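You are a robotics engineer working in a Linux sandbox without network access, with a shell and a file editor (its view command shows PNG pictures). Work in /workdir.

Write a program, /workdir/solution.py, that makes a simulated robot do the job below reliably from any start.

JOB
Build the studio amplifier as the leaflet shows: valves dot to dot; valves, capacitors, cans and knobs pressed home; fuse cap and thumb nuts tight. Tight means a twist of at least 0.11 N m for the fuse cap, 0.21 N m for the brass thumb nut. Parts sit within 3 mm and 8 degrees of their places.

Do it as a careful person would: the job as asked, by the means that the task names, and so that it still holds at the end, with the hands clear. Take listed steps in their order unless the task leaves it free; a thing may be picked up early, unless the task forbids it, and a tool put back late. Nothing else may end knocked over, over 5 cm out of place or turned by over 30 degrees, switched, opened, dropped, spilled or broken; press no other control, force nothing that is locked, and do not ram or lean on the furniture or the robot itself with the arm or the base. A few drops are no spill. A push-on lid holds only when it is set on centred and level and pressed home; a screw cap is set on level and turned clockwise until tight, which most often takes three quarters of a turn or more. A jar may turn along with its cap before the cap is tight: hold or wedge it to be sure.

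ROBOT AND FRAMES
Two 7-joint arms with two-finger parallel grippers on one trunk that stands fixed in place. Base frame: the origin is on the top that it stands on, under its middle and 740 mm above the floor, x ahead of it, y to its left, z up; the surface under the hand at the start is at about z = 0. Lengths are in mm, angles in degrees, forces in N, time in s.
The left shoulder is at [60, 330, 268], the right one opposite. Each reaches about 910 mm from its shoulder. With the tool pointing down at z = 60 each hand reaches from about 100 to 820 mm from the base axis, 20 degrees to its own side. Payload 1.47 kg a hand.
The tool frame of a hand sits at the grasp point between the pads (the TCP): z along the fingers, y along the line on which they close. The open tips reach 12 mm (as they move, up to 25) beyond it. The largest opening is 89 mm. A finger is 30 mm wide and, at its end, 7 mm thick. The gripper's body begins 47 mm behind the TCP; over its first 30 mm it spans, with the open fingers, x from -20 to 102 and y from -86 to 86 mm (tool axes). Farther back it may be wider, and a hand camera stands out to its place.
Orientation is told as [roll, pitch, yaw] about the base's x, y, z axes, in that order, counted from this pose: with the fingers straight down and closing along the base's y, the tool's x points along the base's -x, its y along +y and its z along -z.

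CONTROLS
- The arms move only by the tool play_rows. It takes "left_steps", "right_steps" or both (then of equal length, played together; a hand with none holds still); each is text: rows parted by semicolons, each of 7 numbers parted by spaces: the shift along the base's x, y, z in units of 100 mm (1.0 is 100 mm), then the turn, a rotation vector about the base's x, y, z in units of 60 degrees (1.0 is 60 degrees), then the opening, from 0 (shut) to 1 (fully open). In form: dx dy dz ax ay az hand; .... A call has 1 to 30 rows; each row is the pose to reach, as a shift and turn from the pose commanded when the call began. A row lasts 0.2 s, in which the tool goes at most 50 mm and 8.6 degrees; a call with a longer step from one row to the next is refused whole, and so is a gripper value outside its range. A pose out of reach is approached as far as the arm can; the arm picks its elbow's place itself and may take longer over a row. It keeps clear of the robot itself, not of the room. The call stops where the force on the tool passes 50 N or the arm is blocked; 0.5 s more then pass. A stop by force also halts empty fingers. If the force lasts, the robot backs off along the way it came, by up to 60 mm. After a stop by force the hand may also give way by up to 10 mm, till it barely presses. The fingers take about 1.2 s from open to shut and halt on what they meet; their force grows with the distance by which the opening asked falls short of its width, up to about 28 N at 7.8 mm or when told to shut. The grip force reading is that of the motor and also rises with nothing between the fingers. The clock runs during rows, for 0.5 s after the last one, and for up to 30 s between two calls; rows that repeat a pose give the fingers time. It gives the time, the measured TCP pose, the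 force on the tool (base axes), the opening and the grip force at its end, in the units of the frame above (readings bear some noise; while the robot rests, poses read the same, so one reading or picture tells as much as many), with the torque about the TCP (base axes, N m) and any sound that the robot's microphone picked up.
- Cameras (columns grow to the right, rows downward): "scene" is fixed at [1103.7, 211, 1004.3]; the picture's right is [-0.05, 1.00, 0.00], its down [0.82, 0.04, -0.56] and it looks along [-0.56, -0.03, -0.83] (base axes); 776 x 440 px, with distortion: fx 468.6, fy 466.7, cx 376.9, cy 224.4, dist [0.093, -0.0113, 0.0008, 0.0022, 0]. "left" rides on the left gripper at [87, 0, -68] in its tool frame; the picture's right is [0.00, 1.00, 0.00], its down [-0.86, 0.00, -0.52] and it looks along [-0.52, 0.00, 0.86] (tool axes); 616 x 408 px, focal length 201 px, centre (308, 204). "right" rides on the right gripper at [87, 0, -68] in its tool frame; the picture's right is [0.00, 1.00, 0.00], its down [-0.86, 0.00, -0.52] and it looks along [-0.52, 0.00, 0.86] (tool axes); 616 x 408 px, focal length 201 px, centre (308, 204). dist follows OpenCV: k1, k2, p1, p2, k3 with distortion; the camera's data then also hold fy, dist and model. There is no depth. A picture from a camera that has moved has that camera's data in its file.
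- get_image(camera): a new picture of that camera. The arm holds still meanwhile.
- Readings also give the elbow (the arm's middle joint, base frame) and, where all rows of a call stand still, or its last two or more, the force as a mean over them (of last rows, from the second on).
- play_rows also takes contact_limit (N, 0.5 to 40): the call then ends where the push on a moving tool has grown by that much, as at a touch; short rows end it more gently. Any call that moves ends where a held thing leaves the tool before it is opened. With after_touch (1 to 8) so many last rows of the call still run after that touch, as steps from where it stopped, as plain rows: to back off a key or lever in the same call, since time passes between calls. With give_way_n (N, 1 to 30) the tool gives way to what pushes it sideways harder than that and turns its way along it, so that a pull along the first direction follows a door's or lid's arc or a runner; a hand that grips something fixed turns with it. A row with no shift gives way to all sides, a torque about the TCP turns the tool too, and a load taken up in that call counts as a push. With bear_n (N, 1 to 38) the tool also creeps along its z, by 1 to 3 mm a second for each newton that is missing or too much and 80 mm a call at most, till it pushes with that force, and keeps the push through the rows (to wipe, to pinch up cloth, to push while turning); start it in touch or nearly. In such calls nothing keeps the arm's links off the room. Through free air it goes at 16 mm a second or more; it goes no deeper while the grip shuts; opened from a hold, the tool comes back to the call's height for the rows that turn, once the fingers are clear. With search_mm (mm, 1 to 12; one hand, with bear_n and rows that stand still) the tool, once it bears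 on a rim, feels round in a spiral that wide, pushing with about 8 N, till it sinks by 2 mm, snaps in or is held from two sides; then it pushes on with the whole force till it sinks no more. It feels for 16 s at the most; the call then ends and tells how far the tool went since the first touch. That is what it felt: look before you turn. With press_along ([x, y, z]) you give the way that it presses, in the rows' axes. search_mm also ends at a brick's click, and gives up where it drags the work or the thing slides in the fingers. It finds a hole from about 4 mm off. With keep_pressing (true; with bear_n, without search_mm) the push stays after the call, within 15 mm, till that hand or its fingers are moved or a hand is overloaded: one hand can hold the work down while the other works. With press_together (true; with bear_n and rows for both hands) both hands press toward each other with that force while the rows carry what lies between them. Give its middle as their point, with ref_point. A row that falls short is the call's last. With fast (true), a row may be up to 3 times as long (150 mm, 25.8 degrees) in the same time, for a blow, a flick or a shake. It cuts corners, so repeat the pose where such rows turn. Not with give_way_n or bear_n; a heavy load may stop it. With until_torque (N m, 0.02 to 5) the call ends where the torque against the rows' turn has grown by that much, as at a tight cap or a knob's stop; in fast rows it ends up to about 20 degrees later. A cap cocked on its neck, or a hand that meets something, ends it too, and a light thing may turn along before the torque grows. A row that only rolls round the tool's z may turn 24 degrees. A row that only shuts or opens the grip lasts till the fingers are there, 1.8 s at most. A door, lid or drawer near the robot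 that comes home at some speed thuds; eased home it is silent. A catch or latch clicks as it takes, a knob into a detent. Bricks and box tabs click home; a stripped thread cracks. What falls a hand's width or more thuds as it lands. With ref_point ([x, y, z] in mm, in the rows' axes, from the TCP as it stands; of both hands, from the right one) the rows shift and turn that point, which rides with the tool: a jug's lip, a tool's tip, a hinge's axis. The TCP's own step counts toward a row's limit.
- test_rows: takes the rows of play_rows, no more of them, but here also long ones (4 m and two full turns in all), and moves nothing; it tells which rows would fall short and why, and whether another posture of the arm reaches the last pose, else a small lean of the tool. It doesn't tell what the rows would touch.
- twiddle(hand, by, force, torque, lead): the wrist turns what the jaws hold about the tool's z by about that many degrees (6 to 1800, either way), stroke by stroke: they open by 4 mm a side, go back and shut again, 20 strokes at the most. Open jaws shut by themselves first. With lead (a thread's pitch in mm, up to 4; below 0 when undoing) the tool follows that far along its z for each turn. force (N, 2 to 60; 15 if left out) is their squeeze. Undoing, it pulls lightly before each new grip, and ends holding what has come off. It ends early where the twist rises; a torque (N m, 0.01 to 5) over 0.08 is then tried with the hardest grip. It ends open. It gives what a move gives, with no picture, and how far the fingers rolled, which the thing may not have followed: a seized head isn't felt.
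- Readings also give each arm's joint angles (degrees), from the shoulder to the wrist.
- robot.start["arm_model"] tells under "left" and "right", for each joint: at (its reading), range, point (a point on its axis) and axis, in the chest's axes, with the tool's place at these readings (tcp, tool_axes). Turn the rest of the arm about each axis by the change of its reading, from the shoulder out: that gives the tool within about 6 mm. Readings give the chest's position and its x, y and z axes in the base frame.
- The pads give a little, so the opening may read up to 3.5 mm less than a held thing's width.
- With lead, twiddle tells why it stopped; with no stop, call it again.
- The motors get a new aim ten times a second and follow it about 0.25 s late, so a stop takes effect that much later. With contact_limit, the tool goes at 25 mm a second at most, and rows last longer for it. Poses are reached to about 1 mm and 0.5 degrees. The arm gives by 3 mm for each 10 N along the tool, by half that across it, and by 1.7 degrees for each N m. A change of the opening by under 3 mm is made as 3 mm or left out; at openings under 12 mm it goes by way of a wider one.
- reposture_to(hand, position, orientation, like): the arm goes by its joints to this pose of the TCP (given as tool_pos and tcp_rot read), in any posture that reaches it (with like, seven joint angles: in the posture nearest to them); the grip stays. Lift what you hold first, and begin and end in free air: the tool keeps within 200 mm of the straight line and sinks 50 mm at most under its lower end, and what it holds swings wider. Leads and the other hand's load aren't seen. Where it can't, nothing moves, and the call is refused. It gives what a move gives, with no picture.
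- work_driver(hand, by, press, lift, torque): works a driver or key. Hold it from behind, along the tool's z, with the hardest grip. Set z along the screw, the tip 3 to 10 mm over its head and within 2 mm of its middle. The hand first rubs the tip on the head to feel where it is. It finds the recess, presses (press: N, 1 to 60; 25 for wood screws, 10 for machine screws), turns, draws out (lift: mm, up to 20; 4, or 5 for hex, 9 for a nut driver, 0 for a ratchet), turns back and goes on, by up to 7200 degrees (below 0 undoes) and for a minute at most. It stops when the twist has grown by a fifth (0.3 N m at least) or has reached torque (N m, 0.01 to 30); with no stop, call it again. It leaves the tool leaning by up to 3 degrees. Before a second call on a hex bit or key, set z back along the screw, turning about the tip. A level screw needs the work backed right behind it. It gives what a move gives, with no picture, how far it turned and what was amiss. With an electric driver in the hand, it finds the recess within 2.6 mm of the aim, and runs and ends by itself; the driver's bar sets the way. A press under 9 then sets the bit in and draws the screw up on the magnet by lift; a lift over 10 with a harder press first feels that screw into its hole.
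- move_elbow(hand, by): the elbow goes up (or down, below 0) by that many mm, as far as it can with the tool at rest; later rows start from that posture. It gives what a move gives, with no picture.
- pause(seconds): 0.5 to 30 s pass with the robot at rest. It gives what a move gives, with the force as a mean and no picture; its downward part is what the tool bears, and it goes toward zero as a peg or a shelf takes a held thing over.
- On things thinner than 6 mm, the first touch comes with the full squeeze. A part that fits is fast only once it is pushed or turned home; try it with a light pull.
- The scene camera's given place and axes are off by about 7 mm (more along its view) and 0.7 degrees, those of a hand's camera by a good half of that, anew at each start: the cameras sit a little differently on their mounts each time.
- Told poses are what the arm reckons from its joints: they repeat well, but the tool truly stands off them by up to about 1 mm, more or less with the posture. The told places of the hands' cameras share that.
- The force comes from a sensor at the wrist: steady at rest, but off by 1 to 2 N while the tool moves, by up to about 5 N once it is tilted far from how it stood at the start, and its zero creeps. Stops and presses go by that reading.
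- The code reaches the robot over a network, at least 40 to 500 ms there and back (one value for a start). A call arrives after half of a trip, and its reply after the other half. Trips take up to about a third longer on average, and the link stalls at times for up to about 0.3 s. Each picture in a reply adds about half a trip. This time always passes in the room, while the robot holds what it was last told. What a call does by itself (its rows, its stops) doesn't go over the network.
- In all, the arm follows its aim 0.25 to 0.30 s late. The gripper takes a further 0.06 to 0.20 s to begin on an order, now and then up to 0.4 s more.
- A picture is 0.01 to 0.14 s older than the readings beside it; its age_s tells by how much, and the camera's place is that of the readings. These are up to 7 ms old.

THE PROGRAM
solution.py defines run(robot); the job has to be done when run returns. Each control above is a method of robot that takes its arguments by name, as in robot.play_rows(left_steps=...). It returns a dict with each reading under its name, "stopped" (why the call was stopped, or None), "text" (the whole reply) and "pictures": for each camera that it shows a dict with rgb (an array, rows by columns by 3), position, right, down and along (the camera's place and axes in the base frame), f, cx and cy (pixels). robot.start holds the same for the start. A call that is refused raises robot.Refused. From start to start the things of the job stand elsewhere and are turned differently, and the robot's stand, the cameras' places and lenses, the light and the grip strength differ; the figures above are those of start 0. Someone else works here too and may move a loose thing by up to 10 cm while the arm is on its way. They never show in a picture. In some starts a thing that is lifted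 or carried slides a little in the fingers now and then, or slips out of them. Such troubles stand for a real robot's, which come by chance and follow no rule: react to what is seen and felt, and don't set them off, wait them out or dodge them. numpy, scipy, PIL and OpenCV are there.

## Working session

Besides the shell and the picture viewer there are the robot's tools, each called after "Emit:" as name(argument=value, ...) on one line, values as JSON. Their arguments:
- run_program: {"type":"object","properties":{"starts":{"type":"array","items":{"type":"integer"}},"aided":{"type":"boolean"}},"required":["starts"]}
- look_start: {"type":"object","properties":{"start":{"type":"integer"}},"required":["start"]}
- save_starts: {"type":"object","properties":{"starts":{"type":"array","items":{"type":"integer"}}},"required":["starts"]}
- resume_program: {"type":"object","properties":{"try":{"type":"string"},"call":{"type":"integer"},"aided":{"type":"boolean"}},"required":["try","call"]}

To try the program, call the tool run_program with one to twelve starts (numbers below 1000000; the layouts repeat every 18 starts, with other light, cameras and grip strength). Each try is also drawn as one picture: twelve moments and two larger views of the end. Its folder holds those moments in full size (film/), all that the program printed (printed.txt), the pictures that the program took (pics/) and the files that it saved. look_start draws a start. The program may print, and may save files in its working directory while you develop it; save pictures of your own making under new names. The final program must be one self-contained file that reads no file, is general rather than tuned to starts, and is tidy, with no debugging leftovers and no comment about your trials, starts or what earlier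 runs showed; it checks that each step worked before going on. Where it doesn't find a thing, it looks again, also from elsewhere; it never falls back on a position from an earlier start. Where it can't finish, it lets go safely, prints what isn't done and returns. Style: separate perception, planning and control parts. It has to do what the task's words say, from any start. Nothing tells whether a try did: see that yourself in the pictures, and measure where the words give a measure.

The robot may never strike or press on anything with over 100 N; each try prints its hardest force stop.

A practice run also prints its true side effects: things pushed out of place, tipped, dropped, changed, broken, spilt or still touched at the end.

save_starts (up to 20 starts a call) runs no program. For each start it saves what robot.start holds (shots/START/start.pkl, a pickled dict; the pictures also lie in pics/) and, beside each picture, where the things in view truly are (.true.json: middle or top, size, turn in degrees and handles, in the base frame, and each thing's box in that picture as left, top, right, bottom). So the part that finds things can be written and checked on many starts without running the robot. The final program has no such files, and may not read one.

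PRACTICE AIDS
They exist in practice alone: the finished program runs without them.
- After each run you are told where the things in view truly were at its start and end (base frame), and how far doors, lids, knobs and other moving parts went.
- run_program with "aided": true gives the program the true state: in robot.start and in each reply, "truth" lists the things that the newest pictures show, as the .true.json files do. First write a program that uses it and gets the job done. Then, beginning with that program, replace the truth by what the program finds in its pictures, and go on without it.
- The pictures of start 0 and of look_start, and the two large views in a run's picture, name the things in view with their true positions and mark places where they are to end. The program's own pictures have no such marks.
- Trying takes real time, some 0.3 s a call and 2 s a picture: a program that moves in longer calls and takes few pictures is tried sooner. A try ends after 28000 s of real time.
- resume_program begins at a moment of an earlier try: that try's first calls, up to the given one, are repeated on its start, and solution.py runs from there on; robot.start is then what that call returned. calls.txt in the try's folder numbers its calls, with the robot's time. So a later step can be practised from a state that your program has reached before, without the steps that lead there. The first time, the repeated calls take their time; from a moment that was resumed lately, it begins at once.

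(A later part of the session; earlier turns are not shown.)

```bash
cd /workdir; ls; wc -l src/*; cat ed.py; cat mk.sh; cat src/10_* src/20_* src/30_*
```

```text
amp.py
ba.py
cam.py
det.py
detall.sh
devhook.py
devlib.py
dv.py
ed.py
ev_held.py
exp.py
fix004.pkl
geo.py
lay.py
lg.sh
mk.sh
mock.py
mont.py
o1.txt
o2.txt
pics
plan18.py
prof.py
runs
shots
solution.py
src
src_009
src_010
src_012
st.py
st2.py
st3.py
st4.py
st5.py
start0
t.py
tab.py
tr.py
v
   198 src/10_geometry.py
    40 src/20_robot_shape.py
   107 src/30_kit.py
   167 src/35_parts.py
   268 src/40_views.py
   202 src/50_finding.py
    65 src/55_bench.py
   191 src/60_planning.py
   244 src/65_grasps.py
   266 src/70_control.py
   166 src/75_scout.py
   289 src/80_fitter.py
    44 src/90_job.py
  2247 total
import sys
def sub(f,a,b,n=1):
    p='/workdir/src/'+f;s=open(p).read()
    assert s.count(a)==n,(f,a[:60],s.count(a))
    open(p,'w').write(s.replace(a,b))
def between(f,a,b,new):
    p='/workdir/src/'+f;s=open(p).read()
    assert s.count(a)==1,(f,a,s.count(a));i=s.index(a);j=s.index(b,i+1) if b else len(s)
    open(p,'w').write(s[:i]+new+s[j:])
#!/bin/bash
cat /workdir/src/[0-9]*.py > /workdir/amp.py
"""Builds the studio amplifier of the leaflet with two arms.

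The file has five parts: geometry, the kit's dimensions, perception, planning and control, followed by the job itself.
Lengths are in mm and angles in degrees; a pose is a 4 x 4 matrix in the base frame unless something else is said.
"""
from contextlib import suppress
from dataclasses import dataclass, field, replace
from functools import cached_property, lru_cache
from itertools import product

import cv2
import numpy as np
from scipy import ndimage
from scipy.spatial.transform import Rotation

# ======================================================================================================================
# Geometry
# ======================================================================================================================

X, Y, Z = np.eye(3)
FINGERS_DOWN = np.diag([-1.0, 1.0, -1.0])


def norm(v):
    return np.linalg.norm(v, axis=-1)


def unit(v):
    v = np.asarray(v, float)
    return v / np.maximum(norm(v), 1e-9)[..., None]


def wrap(angle):
    return (angle + 180) % 360 - 180


def ramp(value, none, full):
    return np.clip((value - none) / (full - none), 0, 1)


def turn(axis, angle):
    """Rotation matrix about an axis."""
    return Rotation.from_rotvec(unit(axis) * angle, degrees=True).as_matrix()


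def rotation_vector(matrix):
    return Rotation.from_matrix(matrix).as_rotvec(degrees=True)


def angle_between(a, b):
    return np.degrees(np.arccos(np.clip(np.sum(unit(a) * unit(b), axis=-1), -1, 1)))


def bearing(v):
    """Direction of a vector seen from above."""
    return np.degrees(np.arctan2(v[1], v[0]))


def spokes(angles):
    """Level unit vectors at these bearings."""
    a = np.radians(angles)
    return np.stack([np.cos(a), np.sin(a), np.zeros_like(a)], axis=-1)


def pose_of(position=(0, 0, 0), axes=np.eye(3)):
    pose = np.eye(4)
    pose[:3, :3], pose[:3, 3] = axes, position
    return pose


def place(pose, points):
    """Points of a body's own frame in the frame that its pose is given in."""
    return np.asarray(points, float) @ pose[:3, :3].T + pose[:3, 3]


def unplace(pose, points):
    return (np.asarray(points, float) - pose[:3, 3]) @ pose[:3, :3]


def inverse(pose):
    return pose_of(-pose[:3, 3] @ pose[:3, :3], pose[:3, :3].T)


def shifted(pose, shift):
    return pose_of(pose[:3, 3] + shift, pose[:3, :3])


def swung(pose, rotation, centre):
    """The pose turned about a point."""
    return pose_of(rotation @ (pose[:3, 3] - centre) + centre, rotation @ pose[:3, :3])


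def spun(pose, angle):
    """The pose turned about its own z."""
    return pose @ pose_of(axes=turn(Z, angle))


def pose_gap(a, b):
    """How far apart two poses are, counting a degree as a mm."""
    return max(norm(a[:3, 3] - b[:3, 3]), norm(rotation_vector(a[:3, :3] @ b[:3, :3].T)))


def least_turn(a, b):
    """The smallest rotation that takes direction a to direction b."""
    axis = np.cross(a, b)
    if norm(axis) < 1e-9:
        axis = np.cross(a, X if abs(a[0]) < 0.9 else Y)
    return turn(axis, angle_between(a, b))


def tool_axes(heading, lean=0.0):
    """A tool that points down with its camera behind the fingers; leaning swings the fingers forward."""
    return turn(Z, heading) @ turn(Y, -lean) @ FINGERS_DOWN


def heading_of(tool):
    return bearing(tool[:3, 1]) - 90


@dataclass(eq=False)
class Solid:
    """An upright prism of its own frame with rounded sides: a box, or a cylinder if rounded all the way."""
    pose: np.ndarray
    half: np.ndarray
    rounding: float = 0.0

    @staticmethod
    def box(low, high):
        low, high = np.array(low, float), np.array(high, float)
        return Solid(pose_of((low + high) / 2), (high - low) / 2)

    @staticmethod
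    def cylinder(x, y, bottom, top, radius):
        return Solid(pose_of((x, y, (bottom + top) / 2)), np.array([radius, radius, (top - bottom) / 2]), radius)

    @staticmethod
    def rod(start, end, radius):
        pose = pose_of(start, least_turn(Z, end - start))
        return Solid.cylinder(0, 0, -radius, norm(end - start) + radius, radius).placed(pose)

    def placed(self, pose):
        return Solid(pose @ self.pose, self.half, self.rounding)

    def distance(self, points):
        """Signed distance from the surface, below zero inside."""
        q = np.abs(unplace(self.pose, points))
        a, b = q[..., 0] - (self.half[0] - self.rounding), q[..., 1] - (self.half[1] - self.rounding)
        side = np.hypot(np.maximum(a, 0), np.maximum(b, 0)) + np.minimum(np.maximum(a, b), 0) - self.rounding
        end = q[..., 2] - self.half[2]
        return np.hypot(np.maximum(side, 0), np.maximum(end, 0)) + np.minimum(np.maximum(side, end), 0)

    def entry(self, eye, points):
        """At what share of the way from the eye to each point the solid begins; infinite if the line misses it."""
        origin = unplace(self.pose, eye)
        ray = unplace(self.pose, points) - origin
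        ray = np.where(np.abs(ray) < 1e-9, 1e-9, ray)
        a, b = (-self.half - origin) / ray, (self.half - origin) / ray
        enter, leave = np.minimum(a, b).max(axis=-1), np.maximum(a, b).min(axis=-1)
        if self.rounding:
            square = ray[..., 0] ** 2 + ray[..., 1] ** 2
            middle = -(ray[..., :2] @ origin[:2]) / square
            reach = np.sqrt(np.maximum(middle ** 2 - (origin[:2] @ origin[:2] - self.rounding ** 2) / square, 0))
            enter, leave = np.maximum(enter, middle - reach), np.minimum(leave, middle + reach)
        return np.where((enter < leave) & (leave > 0), enter, np.inf)

    def skin(self, spacing):
        """Points all over the surface of the enclosing box."""
        ticks = [np.linspace(-h, h, int(np.ceil(2 * h / spacing)) + 1) for h in self.half]
        grid = np.stack(np.meshgrid(*ticks), axis=-1).reshape(-1, 3)
        grid = grid[np.isclose(np.abs(grid), self.half).any(axis=1)]
        if self.rounding:
            grid[:, :2] *= np.minimum(1, self.rounding / np.maximum(norm(grid[:, :2]), 1e-9))[:, None]
        return place(self.pose, grid)


def clearance(solids, points, horizon=40.0):
    """Distance of each point from the nearest solid, as far as the horizon."""
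    flat = points.reshape(-1, 3)
    least = np.full(len(flat), float(horizon))
    low, high = flat.min(axis=0, initial=np.inf), flat.max(axis=0, initial=-np.inf)
    for solid in solids:
        extent = np.abs(solid.pose[:3, :3]) @ solid.half + horizon
        if (solid.pose[:3, 3] + extent < low).any() or (solid.pose[:3, 3] - extent > high).any():
            continue
        near = np.flatnonzero(np.abs(flat[:, 2] - solid.pose[2, 3]) < extent[2])
        near = near[(np.abs(flat[near, :2] - solid.pose[:2, 3]) < extent[:2]).all(axis=1)]
        least[near] = np.minimum(least[near], solid.distance(flat[near]))
    return least.reshape(points.shape[:-1])


def free_range(solids, eye, points):
    """How far the eye sees toward each point before a solid begins."""
    share = np.full(points.shape[:-1], np.inf)
    for solid in solids:
        share = np.minimum(share, solid.entry(eye, points))
    return share * norm(points - eye)


# ======================================================================================================================
# Dimensions: the robot
# ======================================================================================================================

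FULL_OPENING = 88.8
CAMERA_IN_TOOL = np.array([87.3, 0.0, -68.0])
CAMERA_TILT = 31.1                                   # between the fingers and the hand camera's line of sight
SHOULDERS = {"left": np.array([60.0, 330.0, 268.0]), "right": np.array([60.0, -330.0, 268.0])}

MAST = [Solid.cylinder(-2, 0, 0, 44, 50),            # between the arms: foot, neck, bracket and tube
        Solid.box((-45, -32, 40), (38, 32, 90)),
        Solid.box((-142, -30, 85), (69, 30, 112)),
        Solid.cylinder(0, 0, 0, 700, 30).placed(pose_of((-4, 0, 110), turn(Y, -17)))]
COLUMNS = [Solid.cylinder(x, y, 0, 330, 68) for x, y, _ in SHOULDERS.values()]
BENCH = Solid.box((-1500, -1500, -100), (1500, 1500, 0))


def fingertip(opening):
    """How far the fingers reach beyond the TCP at an opening."""
    return 55 * np.sqrt(1 - ((opening - 18) / 110) ** 2) - 30


def finger_solids(opening):
    """The two fingers with their links, in the tool's frame."""
    tip, pad = fingertip(opening), opening / 2
    steps = [(15, 0, 7, tip - 12, tip), (15, 0, 12, tip - 37, tip - 12), (15, 3, 22, tip - 50, tip - 37),
             (19, 8, 41, -77, tip - 50)]
    return [Solid.box((-x, min(s * (pad + a), s * (pad + b)), low), (x, max(s * (pad + a), s * (pad + b)), high))
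            for x, a, b, low, high in steps for s in (-1, 1)]


HAND_SOLIDS = [Solid.box((-20, -50, -77), (20, 50, -47)),        # palm
               Solid.box((-33, -54, -150), (33, 54, -72)),       # housing
               Solid.box((-62, -21, -135), (-33, 21, -82)),      # the box on its front
               Solid.box((20, -38, -90), (66, 38, -47)),         # the camera's bracket
               Solid.box((66, -26, -100), (104, 26, -47)),       # camera
               Solid.box((33, -15, -150), (95, 15, -90)),        # the camera's stalk
               Solid.cylinder(0, 0, -280, -150, 52)]             # wrist


# ======================================================================================================================
# Dimensions: the kit
# ======================================================================================================================

@dataclass
class Edges:
    """Points on a body's edges, each with the edge's direction, the normals of the two faces that meet there, and
    the side on which the picture is brighter (zero where that is not known)."""
    points: np.ndarray
    tangents: np.ndarray
    faces: np.ndarray
    brighter: np.ndarray

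    @staticmethod
    def join(pieces):
        return Edges(*(np.concatenate([getattr(piece, name) for piece in pieces]) for name in Edges.__annotations__))

    @staticmethod
    def circle(centre, radius, brighter=0, faces=((0, 1), (0, 1)), spacing=3.0):
        """A level circle; brighter is +1 for outside, and each face is given as its (outward, upward) normal."""
        count = max(8, int(2 * np.pi * radius / spacing))
        out = spokes(np.arange(count) * 360 / count)
        normals = np.stack([a * out + b * Z for a, b in faces], axis=1)
        return Edges(np.array(centre) + radius * out, np.cross(Z, out), normals, brighter * out)

    @staticmethod
    def rectangle(half_length, half_width, height, brighter=0, faces=((0, 1), (0, 1)), spacing=6.0):
        pieces = []
        for out, distance, half in zip(spokes([0, 90, 180, 270]), [half_length, half_width] * 2,
                                       [half_width, half_length] * 2):
            along = np.cross(Z, out)
            points = distance * out + height * Z + np.arange(spacing / 2 - half, half, spacing)[:, None] * along
            each = np.ones((len(points), 1))
            normals = np.stack([each * (a * out + b * Z) for a, b in faces], axis=1)
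            pieces.append(Edges(points, each * along, normals, each * brighter * out))
        return Edges.join(pieces)

    def where(self, chosen):
        return Edges(self.points[chosen], self.tangents[chosen], self.faces[chosen], self.brighter[chosen])

    def facing(self, eye):
        """The edges that a convex body shows to an eye given in its own frame."""
        return self.where(np.einsum("nfk,nk->nf", self.faces, unit(eye - self.points)).max(axis=1) > 0.12)


# The chassis' frame stands on the bench under its middle, with x toward the fuse holder and y toward the back.
PLATE = 50.0
CAPACITOR_SOCKETS = [(-22, 68), (34, 68)]
DRIVER_SOCKETS = [(-135, -68), (-70, -68)]
OUTPUT_SOCKETS = [(0, 0), (62, 0)]
RECTIFIER_SOCKET = (-62, 0)
SHAFTS = [(-8, -68), (40, -68), (88, -68)]
FUSE_HOLDER = (140, -68)
POSTS = [(100, 0), (-100, 0)]
OPEN_RINGS = [*CAPACITOR_SOCKETS, *OUTPUT_SOCKETS, RECTIFIER_SOCKET]
RING_RADII = (16.8, 22.3)

CHASSIS_SHAPES = [Solid.box((-170, -105, 0), (170, 105, PLATE)),
                  Solid.box((-156, 40, PLATE), (-75, 100, 122)), Solid.box((84, 41, PLATE), (156, 99, 116)),
                  Solid.cylinder(*FUSE_HOLDER, PLATE, 77, 8.5),
                  *(Solid.cylinder(*at, PLATE, 59, 18.5) for at in DRIVER_SOCKETS),
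                  *(Solid.cylinder(*at, PLATE, 66, 3) for at in SHAFTS),
                  *(Solid.cylinder(*at, PLATE, 166, 6) for at in POSTS),
                  *(Solid.cylinder(*at, 166, 183, 3) for at in POSTS)]


def printed_edges():
    """What is printed on the chassis' plate: its border, the rings round the sockets and the dots before them."""
    pieces = [Edges.rectangle(167.7, 102.6, PLATE, -1)]
    pieces += [Edges.circle((*at, PLATE), RING_RADII[0], -1) for at in OPEN_RINGS]
    pieces += [Edges.circle((*at, PLATE), RING_RADII[1], +1) for at in OPEN_RINGS + DRIVER_SOCKETS]
    for x, y in [*OUTPUT_SOCKETS, RECTIFIER_SOCKET, *DRIVER_SOCKETS]:
        pieces.append(Edges.circle((x, y - 25, PLATE), 3.9, -1))
    return Edges.join(pieces)


@dataclass(eq=False)
class Fixture:
    """The chassis or a tray. Its first shape is the box on whose top parts may rest."""
    shapes: list
    edges: Edges
    holes: list = ()
    pose: np.ndarray = None

    @property
    def solids(self):
        return [shape.placed(self.pose) for shape in self.shapes]

    @property
    def top(self):
        return 2 * self.shapes[0].half[2]

    def at(self, pose):
        return replace(self, pose=pose)


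def tray(half_length, half_width, holes=()):
    rim = Edges.rectangle(half_length, half_width, TRAY_TOP, faces=((0, 1), (1, 0)))
    return Fixture([Solid.box((-half_length, -half_width, 0), (half_length, half_width, TRAY_TOP))],
                   Edges.join([rim, *(Edges.circle((x, y, TRAY_TOP), 9, +1, spacing=2) for x, y in holes)]), holes)


TRAY_TOP = 20.0
CHASSIS = Fixture(CHASSIS_SHAPES, printed_edges())
VALVE_TRAY = tray(105, 140, [(-75, -100), (0, -100), (75, -100), (-40, 0), (50, 0), (-60, 100), (30, 100)])
SMALL_TRAY = tray(120, 150)
```

```bash
cd /workdir; cat src/35_* src/40_*
```

```text
class Curve:
    """A smooth surface of revolution, given by (radius, height) pairs from the bottom up."""

    def __init__(self, *profile, brighter=+1):
        profile, self.brighter = np.array(profile, float), brighter
        run = np.r_[0, np.cumsum(norm(np.diff(profile, axis=0)))]
        at = np.linspace(0, run[-1], int(run[-1] / 2.5) + 2)
        rings = np.stack([np.interp(at, run, column) for column in profile.T], axis=1)
        slope = unit(np.gradient(rings, axis=0))[:, None, :, None]
        out = spokes(np.arange(0, 360, 10))
        self.points = rings[:, None, :1] * out + rings[:, None, 1:] * Z
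        self.normals = slope[:, :, 1] * out - slope[:, :, 0] * Z

    def contour(self, eye):
        """Where the surface turns away from an eye."""
        table = np.dstack([np.sum(self.normals * (eye - self.points), axis=-1), self.points, self.normals])
        found = []
        for a, b in ((table[:-1], table[1:]), (table, np.roll(table, 1, axis=1))):
            crossing = a[..., 0] * b[..., 0] < 0
            a, b = a[crossing], b[crossing]
            found.append(a + (b - a) * (a[:, :1] / (a[:, :1] - b[:, :1])))
        points, normals = np.split(np.concatenate(found)[:, 1:], 2, axis=1)
        return Edges(points, unit(np.cross(normals, points - eye)), np.stack([normals] * 2, axis=1),
                     self.brighter * normals)


def dome(radius, height, top):
    return [(radius * np.cos(a), height + (top - height) * np.sin(a)) for a in np.linspace(0, 1.45, 8)]


def top_rim(radius, height):
    return Edges.circle((0, 0, height), radius, faces=((0, 1), (1, 0)), spacing=2.5)


def bottom_rim(radius, height, brighter=+1):
    return Edges.circle((0, 0, height), radius, brighter, faces=((0, -1), (1, 0)), spacing=2.5)


def waist(radius, height):
    return Edges.circle((0, 0, height), radius, faces=((1, 0), (1, 0)), spacing=2.5)


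def disc(radius, height, brighter=0, x=0):
    return Edges.circle((x, 0, height), radius, brighter, spacing=2.0)


@dataclass
class Mark:
    """What tells which way round a part is: points that show lighter than some others beside them."""
    light: np.ndarray
    dark: np.ndarray
    normal: np.ndarray
    least_contrast: float
    band: tuple              # the heights between which the part's outline lies near the mark

    @property
    def face(self):
        return ("foot", "side", "top")[int(self.normal[2]) + 1]


def dot(radius):
    """The white dot on a valve's base."""
    def patch(*sizes):
        flat = np.concatenate([size * spokes(np.arange(0, 360, 30)) for size in sizes])
        return radius * spokes(np.degrees(flat[:, 0] / radius) - 90) + (29.6 + flat[:, 1:2]) * Z

    return Mark(patch(1.2, 2.8), patch(6, 7), -Y, 0.12, (14, 42))


def beside(points, shift):
    return np.vstack([points + shift, points - shift])


POINTER_LINE = np.array([(0, y, 18.45) for y in np.arange(3.5, 8.1, 0.75)])
POINTER = Mark(beside(POINTER_LINE, 1.8 * X), POINTER_LINE, Z, 0.03, (17, 19))
PIN_LINES = beside(np.arange(0, 10)[:, None] * Z, 6 * X)
PINS = Mark(PIN_LINES, np.vstack([beside(PIN_LINES, 3 * X), beside(PIN_LINES, 3 * Y)]), -Z, 0.08, (12, 30))


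@dataclass(eq=False)
class Kind:
    """A sort of part. Its frame has its origin at its foot, z along its axis and a valve's dot toward -y."""
    name: str
    solids: list
    curves: list
    rims: list
    cues: list               # (point, colour): what pictures show there; the first one is searched for
    shows: float             # the least share of its outline that a close picture of it shows
    sunk: float = 0.0        # how deep it stands in a tray's hole
    mark: Mark = None

    @cached_property
    def height(self):
        return max(solid.pose[2, 3] + solid.half[2] for solid in self.solids)

    @cached_property
    def radius(self):
        return max(solid.half[1] for solid in self.solids)

    @property
    def width(self):
        return 2 * self.radius

    def marked_on(self, *faces):
        return self.mark is not None and self.mark.face in faces

    @property
    def keyed(self):
        """Whether its socket takes it only the right way round."""
        return self.marked_on("side", "foot")

    @cached_property
    def surround(self):
        """Points beside the first cue that lie clear of the part."""
        reach = np.max([solid.half for solid in self.solids], axis=0) + 7
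        return self.cues[0][0] + reach * spokes([0, 90, 180, 270])

    def outline(self, eye):
        return Edges.join([rim.facing(eye) for rim in self.rims] + [curve.contour(eye) for curve in self.curves])


def stack(*steps):
    """Cylinders on one another, each as (radius, top), from the foot up."""
    return [Solid.cylinder(0, 0, bottom, top, radius)
            for bottom, (radius, top) in zip([0] + [top for _, top in steps], steps)]


def on_axis(*cues):
    return [(height * Z, colour) for height, colour in cues]


KNOB = Kind("knob", stack((13, 18)), [Curve((12.5, 0), (12.5, 15))], [bottom_rim(12.6, 0.6), disc(9.2, 17.9, -1)],
            on_axis((5, "dim"), (18, "brass")), 0.38, mark=POINTER)
FUSE = Kind("fuse", stack((5, 38)), [Curve((4.8, 0), (4.8, 37), brighter=0)], [top_rim(4.8, 37.6), bottom_rim(4.8, 0.5, 0)],
            on_axis((35, "detail"), (26, "detail"), (17, "detail")), 0.24, sunk=15)
CAP = Kind("fuse cap", stack((12.7, 26)), [Curve((12.4, 0), (12.4, 25))], [top_rim(12.4, 25.6), bottom_rim(12.4, 0.5)],
           on_axis((13, "red"), (3, "red"), (23, "red")), 0.36)
CAPACITOR = Kind("capacitor", stack((9, 13), (16.5, 85)), [Curve((15.7, 18), (15.7, 84))],
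                 [top_rim(15.9, 84), disc(13.2, 85), bottom_rim(16.2, 14.3)],
                 on_axis((48, "blue"), (30, "blue"), (66, "blue"), (13, "dark")), 0.36, sunk=13, mark=PINS)
DRIVER = Kind("driver valve", stack((9, 14), (14.5, 38), (13.5, 80)),
              [Curve((14.1, 15), (14.1, 38)), Curve((13.4, 38), *dome(13.5, 68, 80.4))],
              [bottom_rim(14.2, 15), top_rim(14.4, 38.3), waist(12.8, 41.2), disc(9.8, 69.5), disc(11.8, 75)],
              on_axis((26, "dark"), (48, "dim"), (58, "dim"), (72, "detail")), 0.25, sunk=14, mark=dot(14.0))
CAN = Kind("shield can", stack((21.8, 74)), [Curve((20.7, 0), (20.7, 74), brighter=0)],
           [top_rim(20.9, 74), disc(7.7, 74, +1), bottom_rim(20.8, 0.6, 0)],
           [(74 * Z, "dark"), *((74 * Z + 15 * out, "metal") for out in spokes([0, 90, 180, 270]))], 0.31)
OUTPUT = Kind("output valve", stack((9, 14), (16.5, 45), (22.5, 98), (15, 117)),
              [Curve((16.4, 15), (16.4, 39)),
               Curve((15, 39), (16.8, 50), (20.8, 66), (22.6, 79), (20.9, 88), (15.6, 98), *dome(14.3, 104, 118))],
              [bottom_rim(16.4, 15), top_rim(16.3, 39.4), waist(15, 42.5), disc(12, 97.8), disc(12.8, 111.8)],
              on_axis((26, "brown"), (58, "dim"), (76, "dim"), (108, "detail")), 0.23, sunk=14, mark=dot(16.5))
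RECTIFIER = Kind("rectifier valve", stack((9, 14), (16.5, 39), (18, 107)),
                 [Curve((16.4, 15), (16.4, 39)), Curve((15.2, 39), (18.1, 47), *dome(18, 91, 108))],
                 [bottom_rim(16.4, 15), top_rim(16.2, 39.5), waist(15.5, 41), disc(12, 90.8), disc(15.5, 101)],
                 on_axis((26, "red"), (58, "dim"), (74, "dim"), (98, "detail")), 0.23, sunk=14, mark=dot(16.5))
GUARD = Kind("valve guard", [Solid.box((-116, -28, 0), (116, 28, 21))], [],
             [Edges.rectangle(116, 28, 21, faces=((0, 1), (1, 0)), spacing=4),
              *(disc(3.6, 21, x=x) for x, _ in POSTS)],
             [(np.array([x, y, 18.0]), "dim") for x in (0, -110, 110) for y in (0, -20, 20)], 0.48)
NUT = Kind("thumb nut", stack((14.3, 16)), [Curve((14, 7), (14, 15), brighter=0)],
           [top_rim(13.8, 15.5), bottom_rim(13.9, 7, 0), disc(3, 15.9, +1)],
           [(13 * Z, "brass"), *((16 * Z + 9 * out, "brass") for out in spokes([0, 90, 180, 270]))], 0.22)

STOCK = {VALVE_TRAY: [CAPACITOR, DRIVER, OUTPUT] * 2 + [RECTIFIER],
         SMALL_TRAY: [KNOB] * 3 + [FUSE, CAP, GUARD] + [CAN, NUT] * 2}

# ======================================================================================================================
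# Perception: pictures and outlines
# ======================================================================================================================

COLOURS = ["blue", "red", "brown", "dark", "dim", "brass", "metal", "wood", "detail"]


@dataclass
class Mount:
    """What has been learned about a camera: how it sits off its told place, and how it shows the white plate."""
    error: np.ndarray = field(default_factory=pose_of)
    white: np.ndarray = field(default_factory=lambda: np.ones(3))


class View:
    """A picture with the camera that took it and whatever of the hand stands in its way."""

    def __init__(self, picture, mount, blind=()):
        self.rgb, self.focal = picture["rgb"], picture["f"]
        self.centre = np.array([picture["cx"], picture["cy"]]) - 0.5
        if "dist" in picture:
            given = np.array([[self.focal, 0, self.centre[0]], [0, picture["fy"], self.centre[1]], [0, 0, 1]])
            wanted = np.array([[self.focal, 0, self.centre[0]], [0, self.focal, self.centre[1]], [0, 0, 1]])
            self.rgb = cv2.undistort(self.rgb, given, np.array(picture["dist"], float), None, wanted)
        axes = Rotation.from_matrix(np.array([picture["right"], picture["down"], picture["along"]]).T).as_matrix()
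        self.told, self.mount, self.blind = pose_of(picture["position"], axes), mount, list(blind)

    @property
    def pose(self):
        return self.told @ self.mount.error

    @property
    def eye(self):
        return self.pose[:3, 3]

    def project(self, points):
        """Pixels of the points; those behind the camera land outside the picture."""
        local = unplace(self.pose, points)
        return np.where(local[..., 2:] > 10, local[..., :2] / np.maximum(local[..., 2:], 10) * self.focal + self.centre, -99)

    def contains(self, pixels, border=2):
        height, width = self.rgb.shape[:2]
        return ((pixels >= border) & (pixels < np.array([width, height]) - 1 - border)).all(axis=-1)

    def sees(self, points, solids=()):
        unhidden = free_range([*self.blind, *solids], self.eye, points) > norm(points - self.eye) - 1.5
        return self.contains(self.project(points)) & unhidden

    def depths(self, solids, coarse):
        """The depth at which the solids begin, for a coarser picture."""
        height, width = self.rgb.shape[:2]
        pixels = np.stack(np.meshgrid(np.arange(0, width + coarse, coarse), np.arange(0, height + coarse, coarse)), axis=-1)
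        rays = np.dstack([(pixels - self.centre) / self.focal, np.ones(pixels.shape[:2])])
        depths = free_range([*self.blind, *solids], self.eye, place(self.pose, rays)) / norm(rays)
        return np.minimum(depths, 5000).astype(np.float32)

    def read(self, image, pixels):
        """An image of the picture's size, read between its pixels."""
        flat = np.asarray(pixels, np.float32).reshape(-1, 2)
        rows = np.resize(flat, (len(flat) // 1024 + 1, 1024, 2))
        values = cv2.remap(image, rows, None, cv2.INTER_LINEAR, borderMode=cv2.BORDER_REPLICATE)
        return values.reshape(-1, *image.shape[2:])[:len(flat)].reshape(pixels.shape[:-1] + image.shape[2:])

    def at(self, image, points):
        return self.read(image, self.project(points))

    @cached_property
    def tones(self):
        """Brightness and two colour differences, scaled so that a step looks alike in light and in shade."""
        r, g, b = np.moveaxis(np.log(cv2.GaussianBlur(self.rgb.astype(np.float32), (0, 0), 0.6) + 40), -1, 0)
        return np.dstack([(r + g + b) / 3, 0.7 * (r - g), 0.45 * (r + g - 2 * b)])

    @cached_property
    def colours(self):
        """For each kind of surface, how much (0 to 1) every pixel looks like it."""
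        r, g, b = np.moveaxis(cv2.GaussianBlur((self.rgb / self.mount.white).astype(np.float32), (0, 0), 0.7) + 0.02, -1, 0)
        light, redness, blueness = np.maximum(r, np.maximum(g, b)), np.log(r / g), np.log(b / g)
        contrast = norm(self.tones - cv2.medianBlur(self.tones, 5)) + norm(self.tones - cv2.blur(self.tones, (9, 9)))
        maps = {"blue": ramp(blueness - redness, 0.25, 0.5),
                "red": ramp(redness, 0.45, 0.7) * ramp(blueness, -0.45, -0.25),
                "brown": ramp(redness, 0.22, 0.38) * ramp(blueness, -0.15, -0.3) * ramp(light, 0.6, 0.45),
                "dark": ramp(light, 0.45, 0.16) * ramp(abs(redness), 0.55, 0.35),
                "dim": ramp(light, 0.6, 0.38),
                "brass": np.maximum(ramp(blueness, -0.45, -0.65) * ramp(light, 0.28, 0.4), ramp(g, 1.05, 1.15)),
                "metal": ramp(blueness, -0.2, -0.1) * ramp(light, 0.35, 0.5),
                "wood": ramp(redness, 0.06, 0.13) * ramp(abs(blueness + 0.33), 0.25, 0.17) * ramp(light, 0.42, 0.55),
                "detail": ramp(cv2.blur(contrast, (3, 3)), 0.03, 0.1)}
        return (255 * np.dstack([maps[name] for name in COLOURS])).astype(np.uint8)


class EdgeProbe:
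    """Short scans across a body's expected edges in several views, and how they move when the body or camera does."""
    STEP = 0.5

    def __init__(self, edges_for, pose, views, solids, reach):
        self.offsets = np.arange(-reach, reach + 0.01, self.STEP)
        scans = [self.scan(edges_for(unplace(pose, view.eye)), pose, view, solids) for view in views]
        self.strength, self.body, self.camera = (np.concatenate(column) for column in zip(*scans))
        self.view_index = np.concatenate([np.full(len(scan[0]), i) for i, scan in enumerate(scans)])

    def scan(self, edges, pose, view, solids):
        points = place(pose, edges.points)
        seen = np.flatnonzero(view.sees(points, solids))
        seen = seen[np.unique(view.project(points[seen]) // 2 @ (1, 1000), return_index=True)[1]]
        points, camera = points[seen], view.pose
        across = unit(np.cross(edges.tangents[seen] @ pose[:3, :3].T, points - view.eye))
        polarity = np.sign(np.sum(across * (edges.brighter[seen] @ pose[:3, :3].T), axis=1))
        local, local_across = unplace(camera, points), across @ camera[:3, :3]
        gain = (view.focal / local[:, 2] / norm(local_across[:, :2]))[:, None]
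        steps = np.r_[self.offsets[:2] - 2 * self.STEP, self.offsets, self.offsets[-2:] + 2 * self.STEP]
        normal = unit(local_across[:, None, :2])
        pixels = view.project(points)[:, None] + steps[:, None] * normal
        one, other = (view.read(view.tones, pixels + side * normal[..., ::-1] * (1, -1)) for side in (-0.8, 0.8))
        rise = (one[:, 4:] + other[:, 4:] - one[:, :-4] - other[:, :-4]) / 2
        strength = np.maximum(norm(rise) - 0.8 * norm(one - other)[:, 2:-2], 0)
        strength *= ramp(rise[..., 0] * polarity[:, None], -0.03, 0)
        return (strength, gain * np.hstack([across, np.cross(points - pose[:3, 3], across)]),
                -gain * np.hstack([local_across, np.cross(local, local_across)]))

    @cached_property
    def peaks(self):
        """Offsets and weights (0 to 1) of the edges that each scan crosses."""
        before, here, after = self.strength[:, :-2], self.strength[:, 1:-1], self.strength[:, 2:]
        is_peak = (here > before) & (here >= after)
        shift = 0.5 * (before - after) / np.minimum(before - 2 * here + after, -1e-6)
        weight = is_peak * here ** 2 / (here ** 2 + 0.09 ** 2)
        order = np.argsort(-weight, axis=1)[:, :5]
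        offsets = self.offsets[1:-1] + self.STEP * np.clip(shift, -1, 1)
        return np.take_along_axis(offsets, order, 1), np.take_along_axis(weight, order, 1)

    def match(self, moved, width):
        """Where each scan finds its edge near the expected offset, and how well (0 to 1)."""
        offsets, weight = self.peaks
        weight = weight * np.exp(-0.5 * ((offsets - moved[:, None]) / width) ** 2)
        return np.sum(weight * offsets, axis=1) / (weight.sum(axis=1) + 1e-9), weight.max(axis=1)

    def search(self, motion):
        """The step whose motion brings most scans onto an edge, found by narrowing rounds of trials."""
        offsets, weight = self.peaks
        table = (weight[:, None] * np.exp(-0.5 * ((offsets[:, None] - self.offsets[:, None]) / 1.2) ** 2)).max(axis=2)
        chance, size = np.random.default_rng(0), motion.shape[1]
        best = np.zeros((1, size))
        for spread, count in ((1.2, 100 * size), (0.45, 8 * size), (0.2, 8 * size)):
            trials = np.vstack([best, (best + spread * chance.normal(size=(count, *best.shape))).reshape(-1, size)])
            column = np.rint((trials @ motion.T - self.offsets[0]) / self.STEP).astype(int)
            hits = table[np.arange(len(table)), np.clip(column, 0, table.shape[1] - 1)]
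            best = trials[np.argsort(0.004 * np.sum(trials ** 2, axis=1) - hits.mean(axis=1))[:6]]
        return best[0]


def freedom(shifts=(), turns=(), pivot=(0, 0, 0)):
    """The ways in which a fit may move a body, each as large as the doubt about it: shifts (mm), and turns (degrees)
    about a pivot that is given from the body's origin."""
    turns = [np.r_[np.cross(pivot, v), v] for v in np.radians(turns)]
    return np.array([np.r_[v, 0, 0, 0] for v in shifts] + turns).reshape(-1, 6).T


def nudged(pose, twist):
    return pose_of(pose[:3, 3] + twist[:3], Rotation.from_rotvec(twist[3:]).as_matrix() @ pose[:3, :3])


@dataclass
class Fit:
    pose: np.ndarray
    support: float           # the share of the expected edges that the pictures show
    count: int               # how many points on them could be seen


def fit_outline(edges_for, pose, views, solids, body_freedom, reaches=(8, 4, 3), mount_freedom=freedom()):
    """Moves a body (and, if allowed, the mount of the views' camera) until its edges lie on those of the pictures."""
    split = body_freedom.shape[1]
    total = np.zeros(split + mount_freedom.shape[1])
    quality = np.zeros(0)
    for reach in reaches:
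        probe = EdgeProbe(edges_for, pose, views, solids, reach)
        motion = np.hstack([probe.body @ body_freedom, probe.camera @ mount_freedom])
        if len(motion) < 8:
            return Fit(pose, 0.0, len(motion))
        step = probe.search(motion) if reach > 4 else np.zeros_like(total)
        for width in np.geomspace(min(reach / 3, 1.6), 0.7, 8):
            found, quality = probe.match(motion @ step, width)
            weighted = motion.T * quality / (2 * width ** 2)
            step = np.linalg.solve(weighted @ motion + np.eye(len(step)), weighted @ found - total)
        total += step
        pose = nudged(pose, body_freedom @ step[:split])
        if len(step) > split:
            views[0].mount.error = views[0].mount.error @ nudged(pose_of(), mount_freedom @ step[split:])
    return Fit(pose, float(quality.mean()), len(quality))


# ======================================================================================================================
# Perception: the chassis and the trays
# ======================================================================================================================

def spot_chassis(views):
    """A rough pose of the chassis from the pattern of its rings, or None."""
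    cell, (x0, x1, y0, y1) = 2.5, (-100, 1000, -650, 750)
    plane = np.stack(np.meshgrid(np.arange(x0, x1, cell), np.arange(y0, y1, cell), [PLATE], indexing="ij"), -1)[:, :, 0]
    radius = np.hypot(*np.mgrid[-11:12, -11:12]) * cell
    ring = cv2.GaussianBlur(1 - ((radius > RING_RADII[0]) & (radius < RING_RADII[1])).astype(np.float32), (0, 0), 0.8)
    best_score, best_pose = 0.33, None
    for view in views:
        pixels = view.project(plane)
        flat = view.read(view.rgb.min(axis=2).astype(np.float32), pixels)
        flat[:, ::2] += 4                               # keeps blank regions from matching anything
        likeness = np.pad(cv2.matchTemplate(flat, ring, cv2.TM_CCOEFF_NORMED), 11) * view.contains(pixels)
        likeness = ndimage.maximum_filter(np.maximum(likeness, 0), 3)
        peaks = np.argwhere((likeness > 0.3) & (likeness == ndimage.maximum_filter(likeness, 9)))
        peaks = peaks[np.argsort(-likeness[tuple(peaks.T)])[:400]]
        rings = np.array([(x, y, 0) for x, y in OPEN_RINGS + DRIVER_SOCKETS], float)
        for yaw, anchor in product(range(0, 360, 2), rings[2:5]):
            cells = peaks[:, None] + np.rint(((rings - anchor) @ turn(Z, yaw).T)[:, :2] / cell).astype(int)
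            scores = likeness[tuple(np.moveaxis(np.clip(cells, 0, np.array(likeness.shape) - 1), -1, 0))].mean(axis=1)
            if len(scores) and scores.max() > best_score:
                middle = plane[tuple(peaks[scores.argmax()])] * (1, 1, 0) - turn(Z, yaw) @ anchor
                best_score, best_pose = scores.max(), pose_of(middle, turn(Z, yaw))
    return best_pose


def fit_fixture(fixture, views, solids, doubt, calibrate=False):
    """Fits a fixture by its edges; with views from all round, also the mount of their camera."""
    body = freedom([doubt * X, doubt * Y], [doubt / 3 * Z])
    mount = freedom(3 * np.eye(3), 0.5 * np.eye(3)) if calibrate else freedom()
    reaches = (14, 8, 4, 3) if doubt > 5 else (6, 3)
    return fit_outline(fixture.edges.facing, fixture.pose, views, [*solids, *fixture.solids], body, reaches, mount)


def white_of(chassis, views):
    """The colour that a camera gives to white, judged by the cream of the bare plate."""
    spots = place(chassis.pose, [(x, y, PLATE) for x in range(-40, 130, 10) for y in (-38, 34)])
    colours = np.concatenate([view.at(view.rgb, spots[view.sees(spots, chassis.solids)]) for view in views])
    return np.median(colours, axis=0) / (1.05, 1.0, 0.9)


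def spot_trays(views, solids):
    """For each of the two wooden trays that shows, its likeliest pose and the likeliest one crosswise to that."""
    cell = 5.0
    plane = np.stack(np.meshgrid(np.arange(-100, 1100, cell), np.arange(-650, 800, cell), [TRAY_TOP], indexing="ij"), -1)[:, :, 0]
    votes, seen = np.zeros(plane.shape[:2]), np.full(plane.shape[:2], 1e-12)
    for view in views:
        weight = view.sees(plane, solids) / norm(plane - view.eye) ** 2
        wood, grey = np.moveaxis(view.at(view.colours, plane)[..., [COLOURS.index("wood"), COLOURS.index("metal")]] / 255, -1, 0)
        votes, seen = votes + weight * (wood - grey), seen + weight
    wood = np.clip(2 * votes / seen, -1, 1).astype(np.float32)
    around = np.stack([*np.mgrid[-45:46, -45:46] * cell, np.zeros((91, 91))], axis=-1)
    found = []
    for fixture, yaw in product((VALVE_TRAY, SMALL_TRAY), range(0, 180, 3)):
        beyond = (np.abs(around @ turn(Z, yaw)) - fixture.shapes[0].half)[..., :2].max(axis=-1)
        inner, outer = (beyond < 0) & (beyond > -20), (beyond > 0) & (beyond < 20)
        pattern = inner / inner.sum() + 0.5 * (beyond < 0) / (beyond < 0).sum() - 1.5 * outer / outer.sum()
        scores = cv2.filter2D(wood, -1, pattern.astype(np.float32), borderType=cv2.BORDER_CONSTANT) / 3
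        best = np.unravel_index(scores.argmax(), scores.shape)
        found.append((scores[best], fixture, pose_of(plane[best] * (1, 1, 0), turn(Z, yaw))))
    guesses = {}
    for score, fixture, pose in sorted(found, key=lambda entry: -entry[0]):
        near = [other for other, poses in guesses.items() if norm(poses[0][:3, 3] - pose[:3, 3]) < 200]
        if score > 0.3 and not near and fixture not in guesses:
            guesses[fixture] = [pose]
        elif near == [fixture] and all(abs(pose[:3, 0] @ other[:3, 0]) < 0.5 for other in guesses[fixture]):
            guesses[fixture].append(pose)
    return guesses


def fit_tray(fixture, guesses, views, solids):
    """The tray where its rim and holes show best, starting from each guess and from half a turn further."""
    fits = [fit_fixture(fixture.at(spun(pose, yaw)), views, solids, 8) for pose in guesses for yaw in (0, 180)]
    return fixture.at(max(fits, key=lambda fit: fit.support).pose)
```

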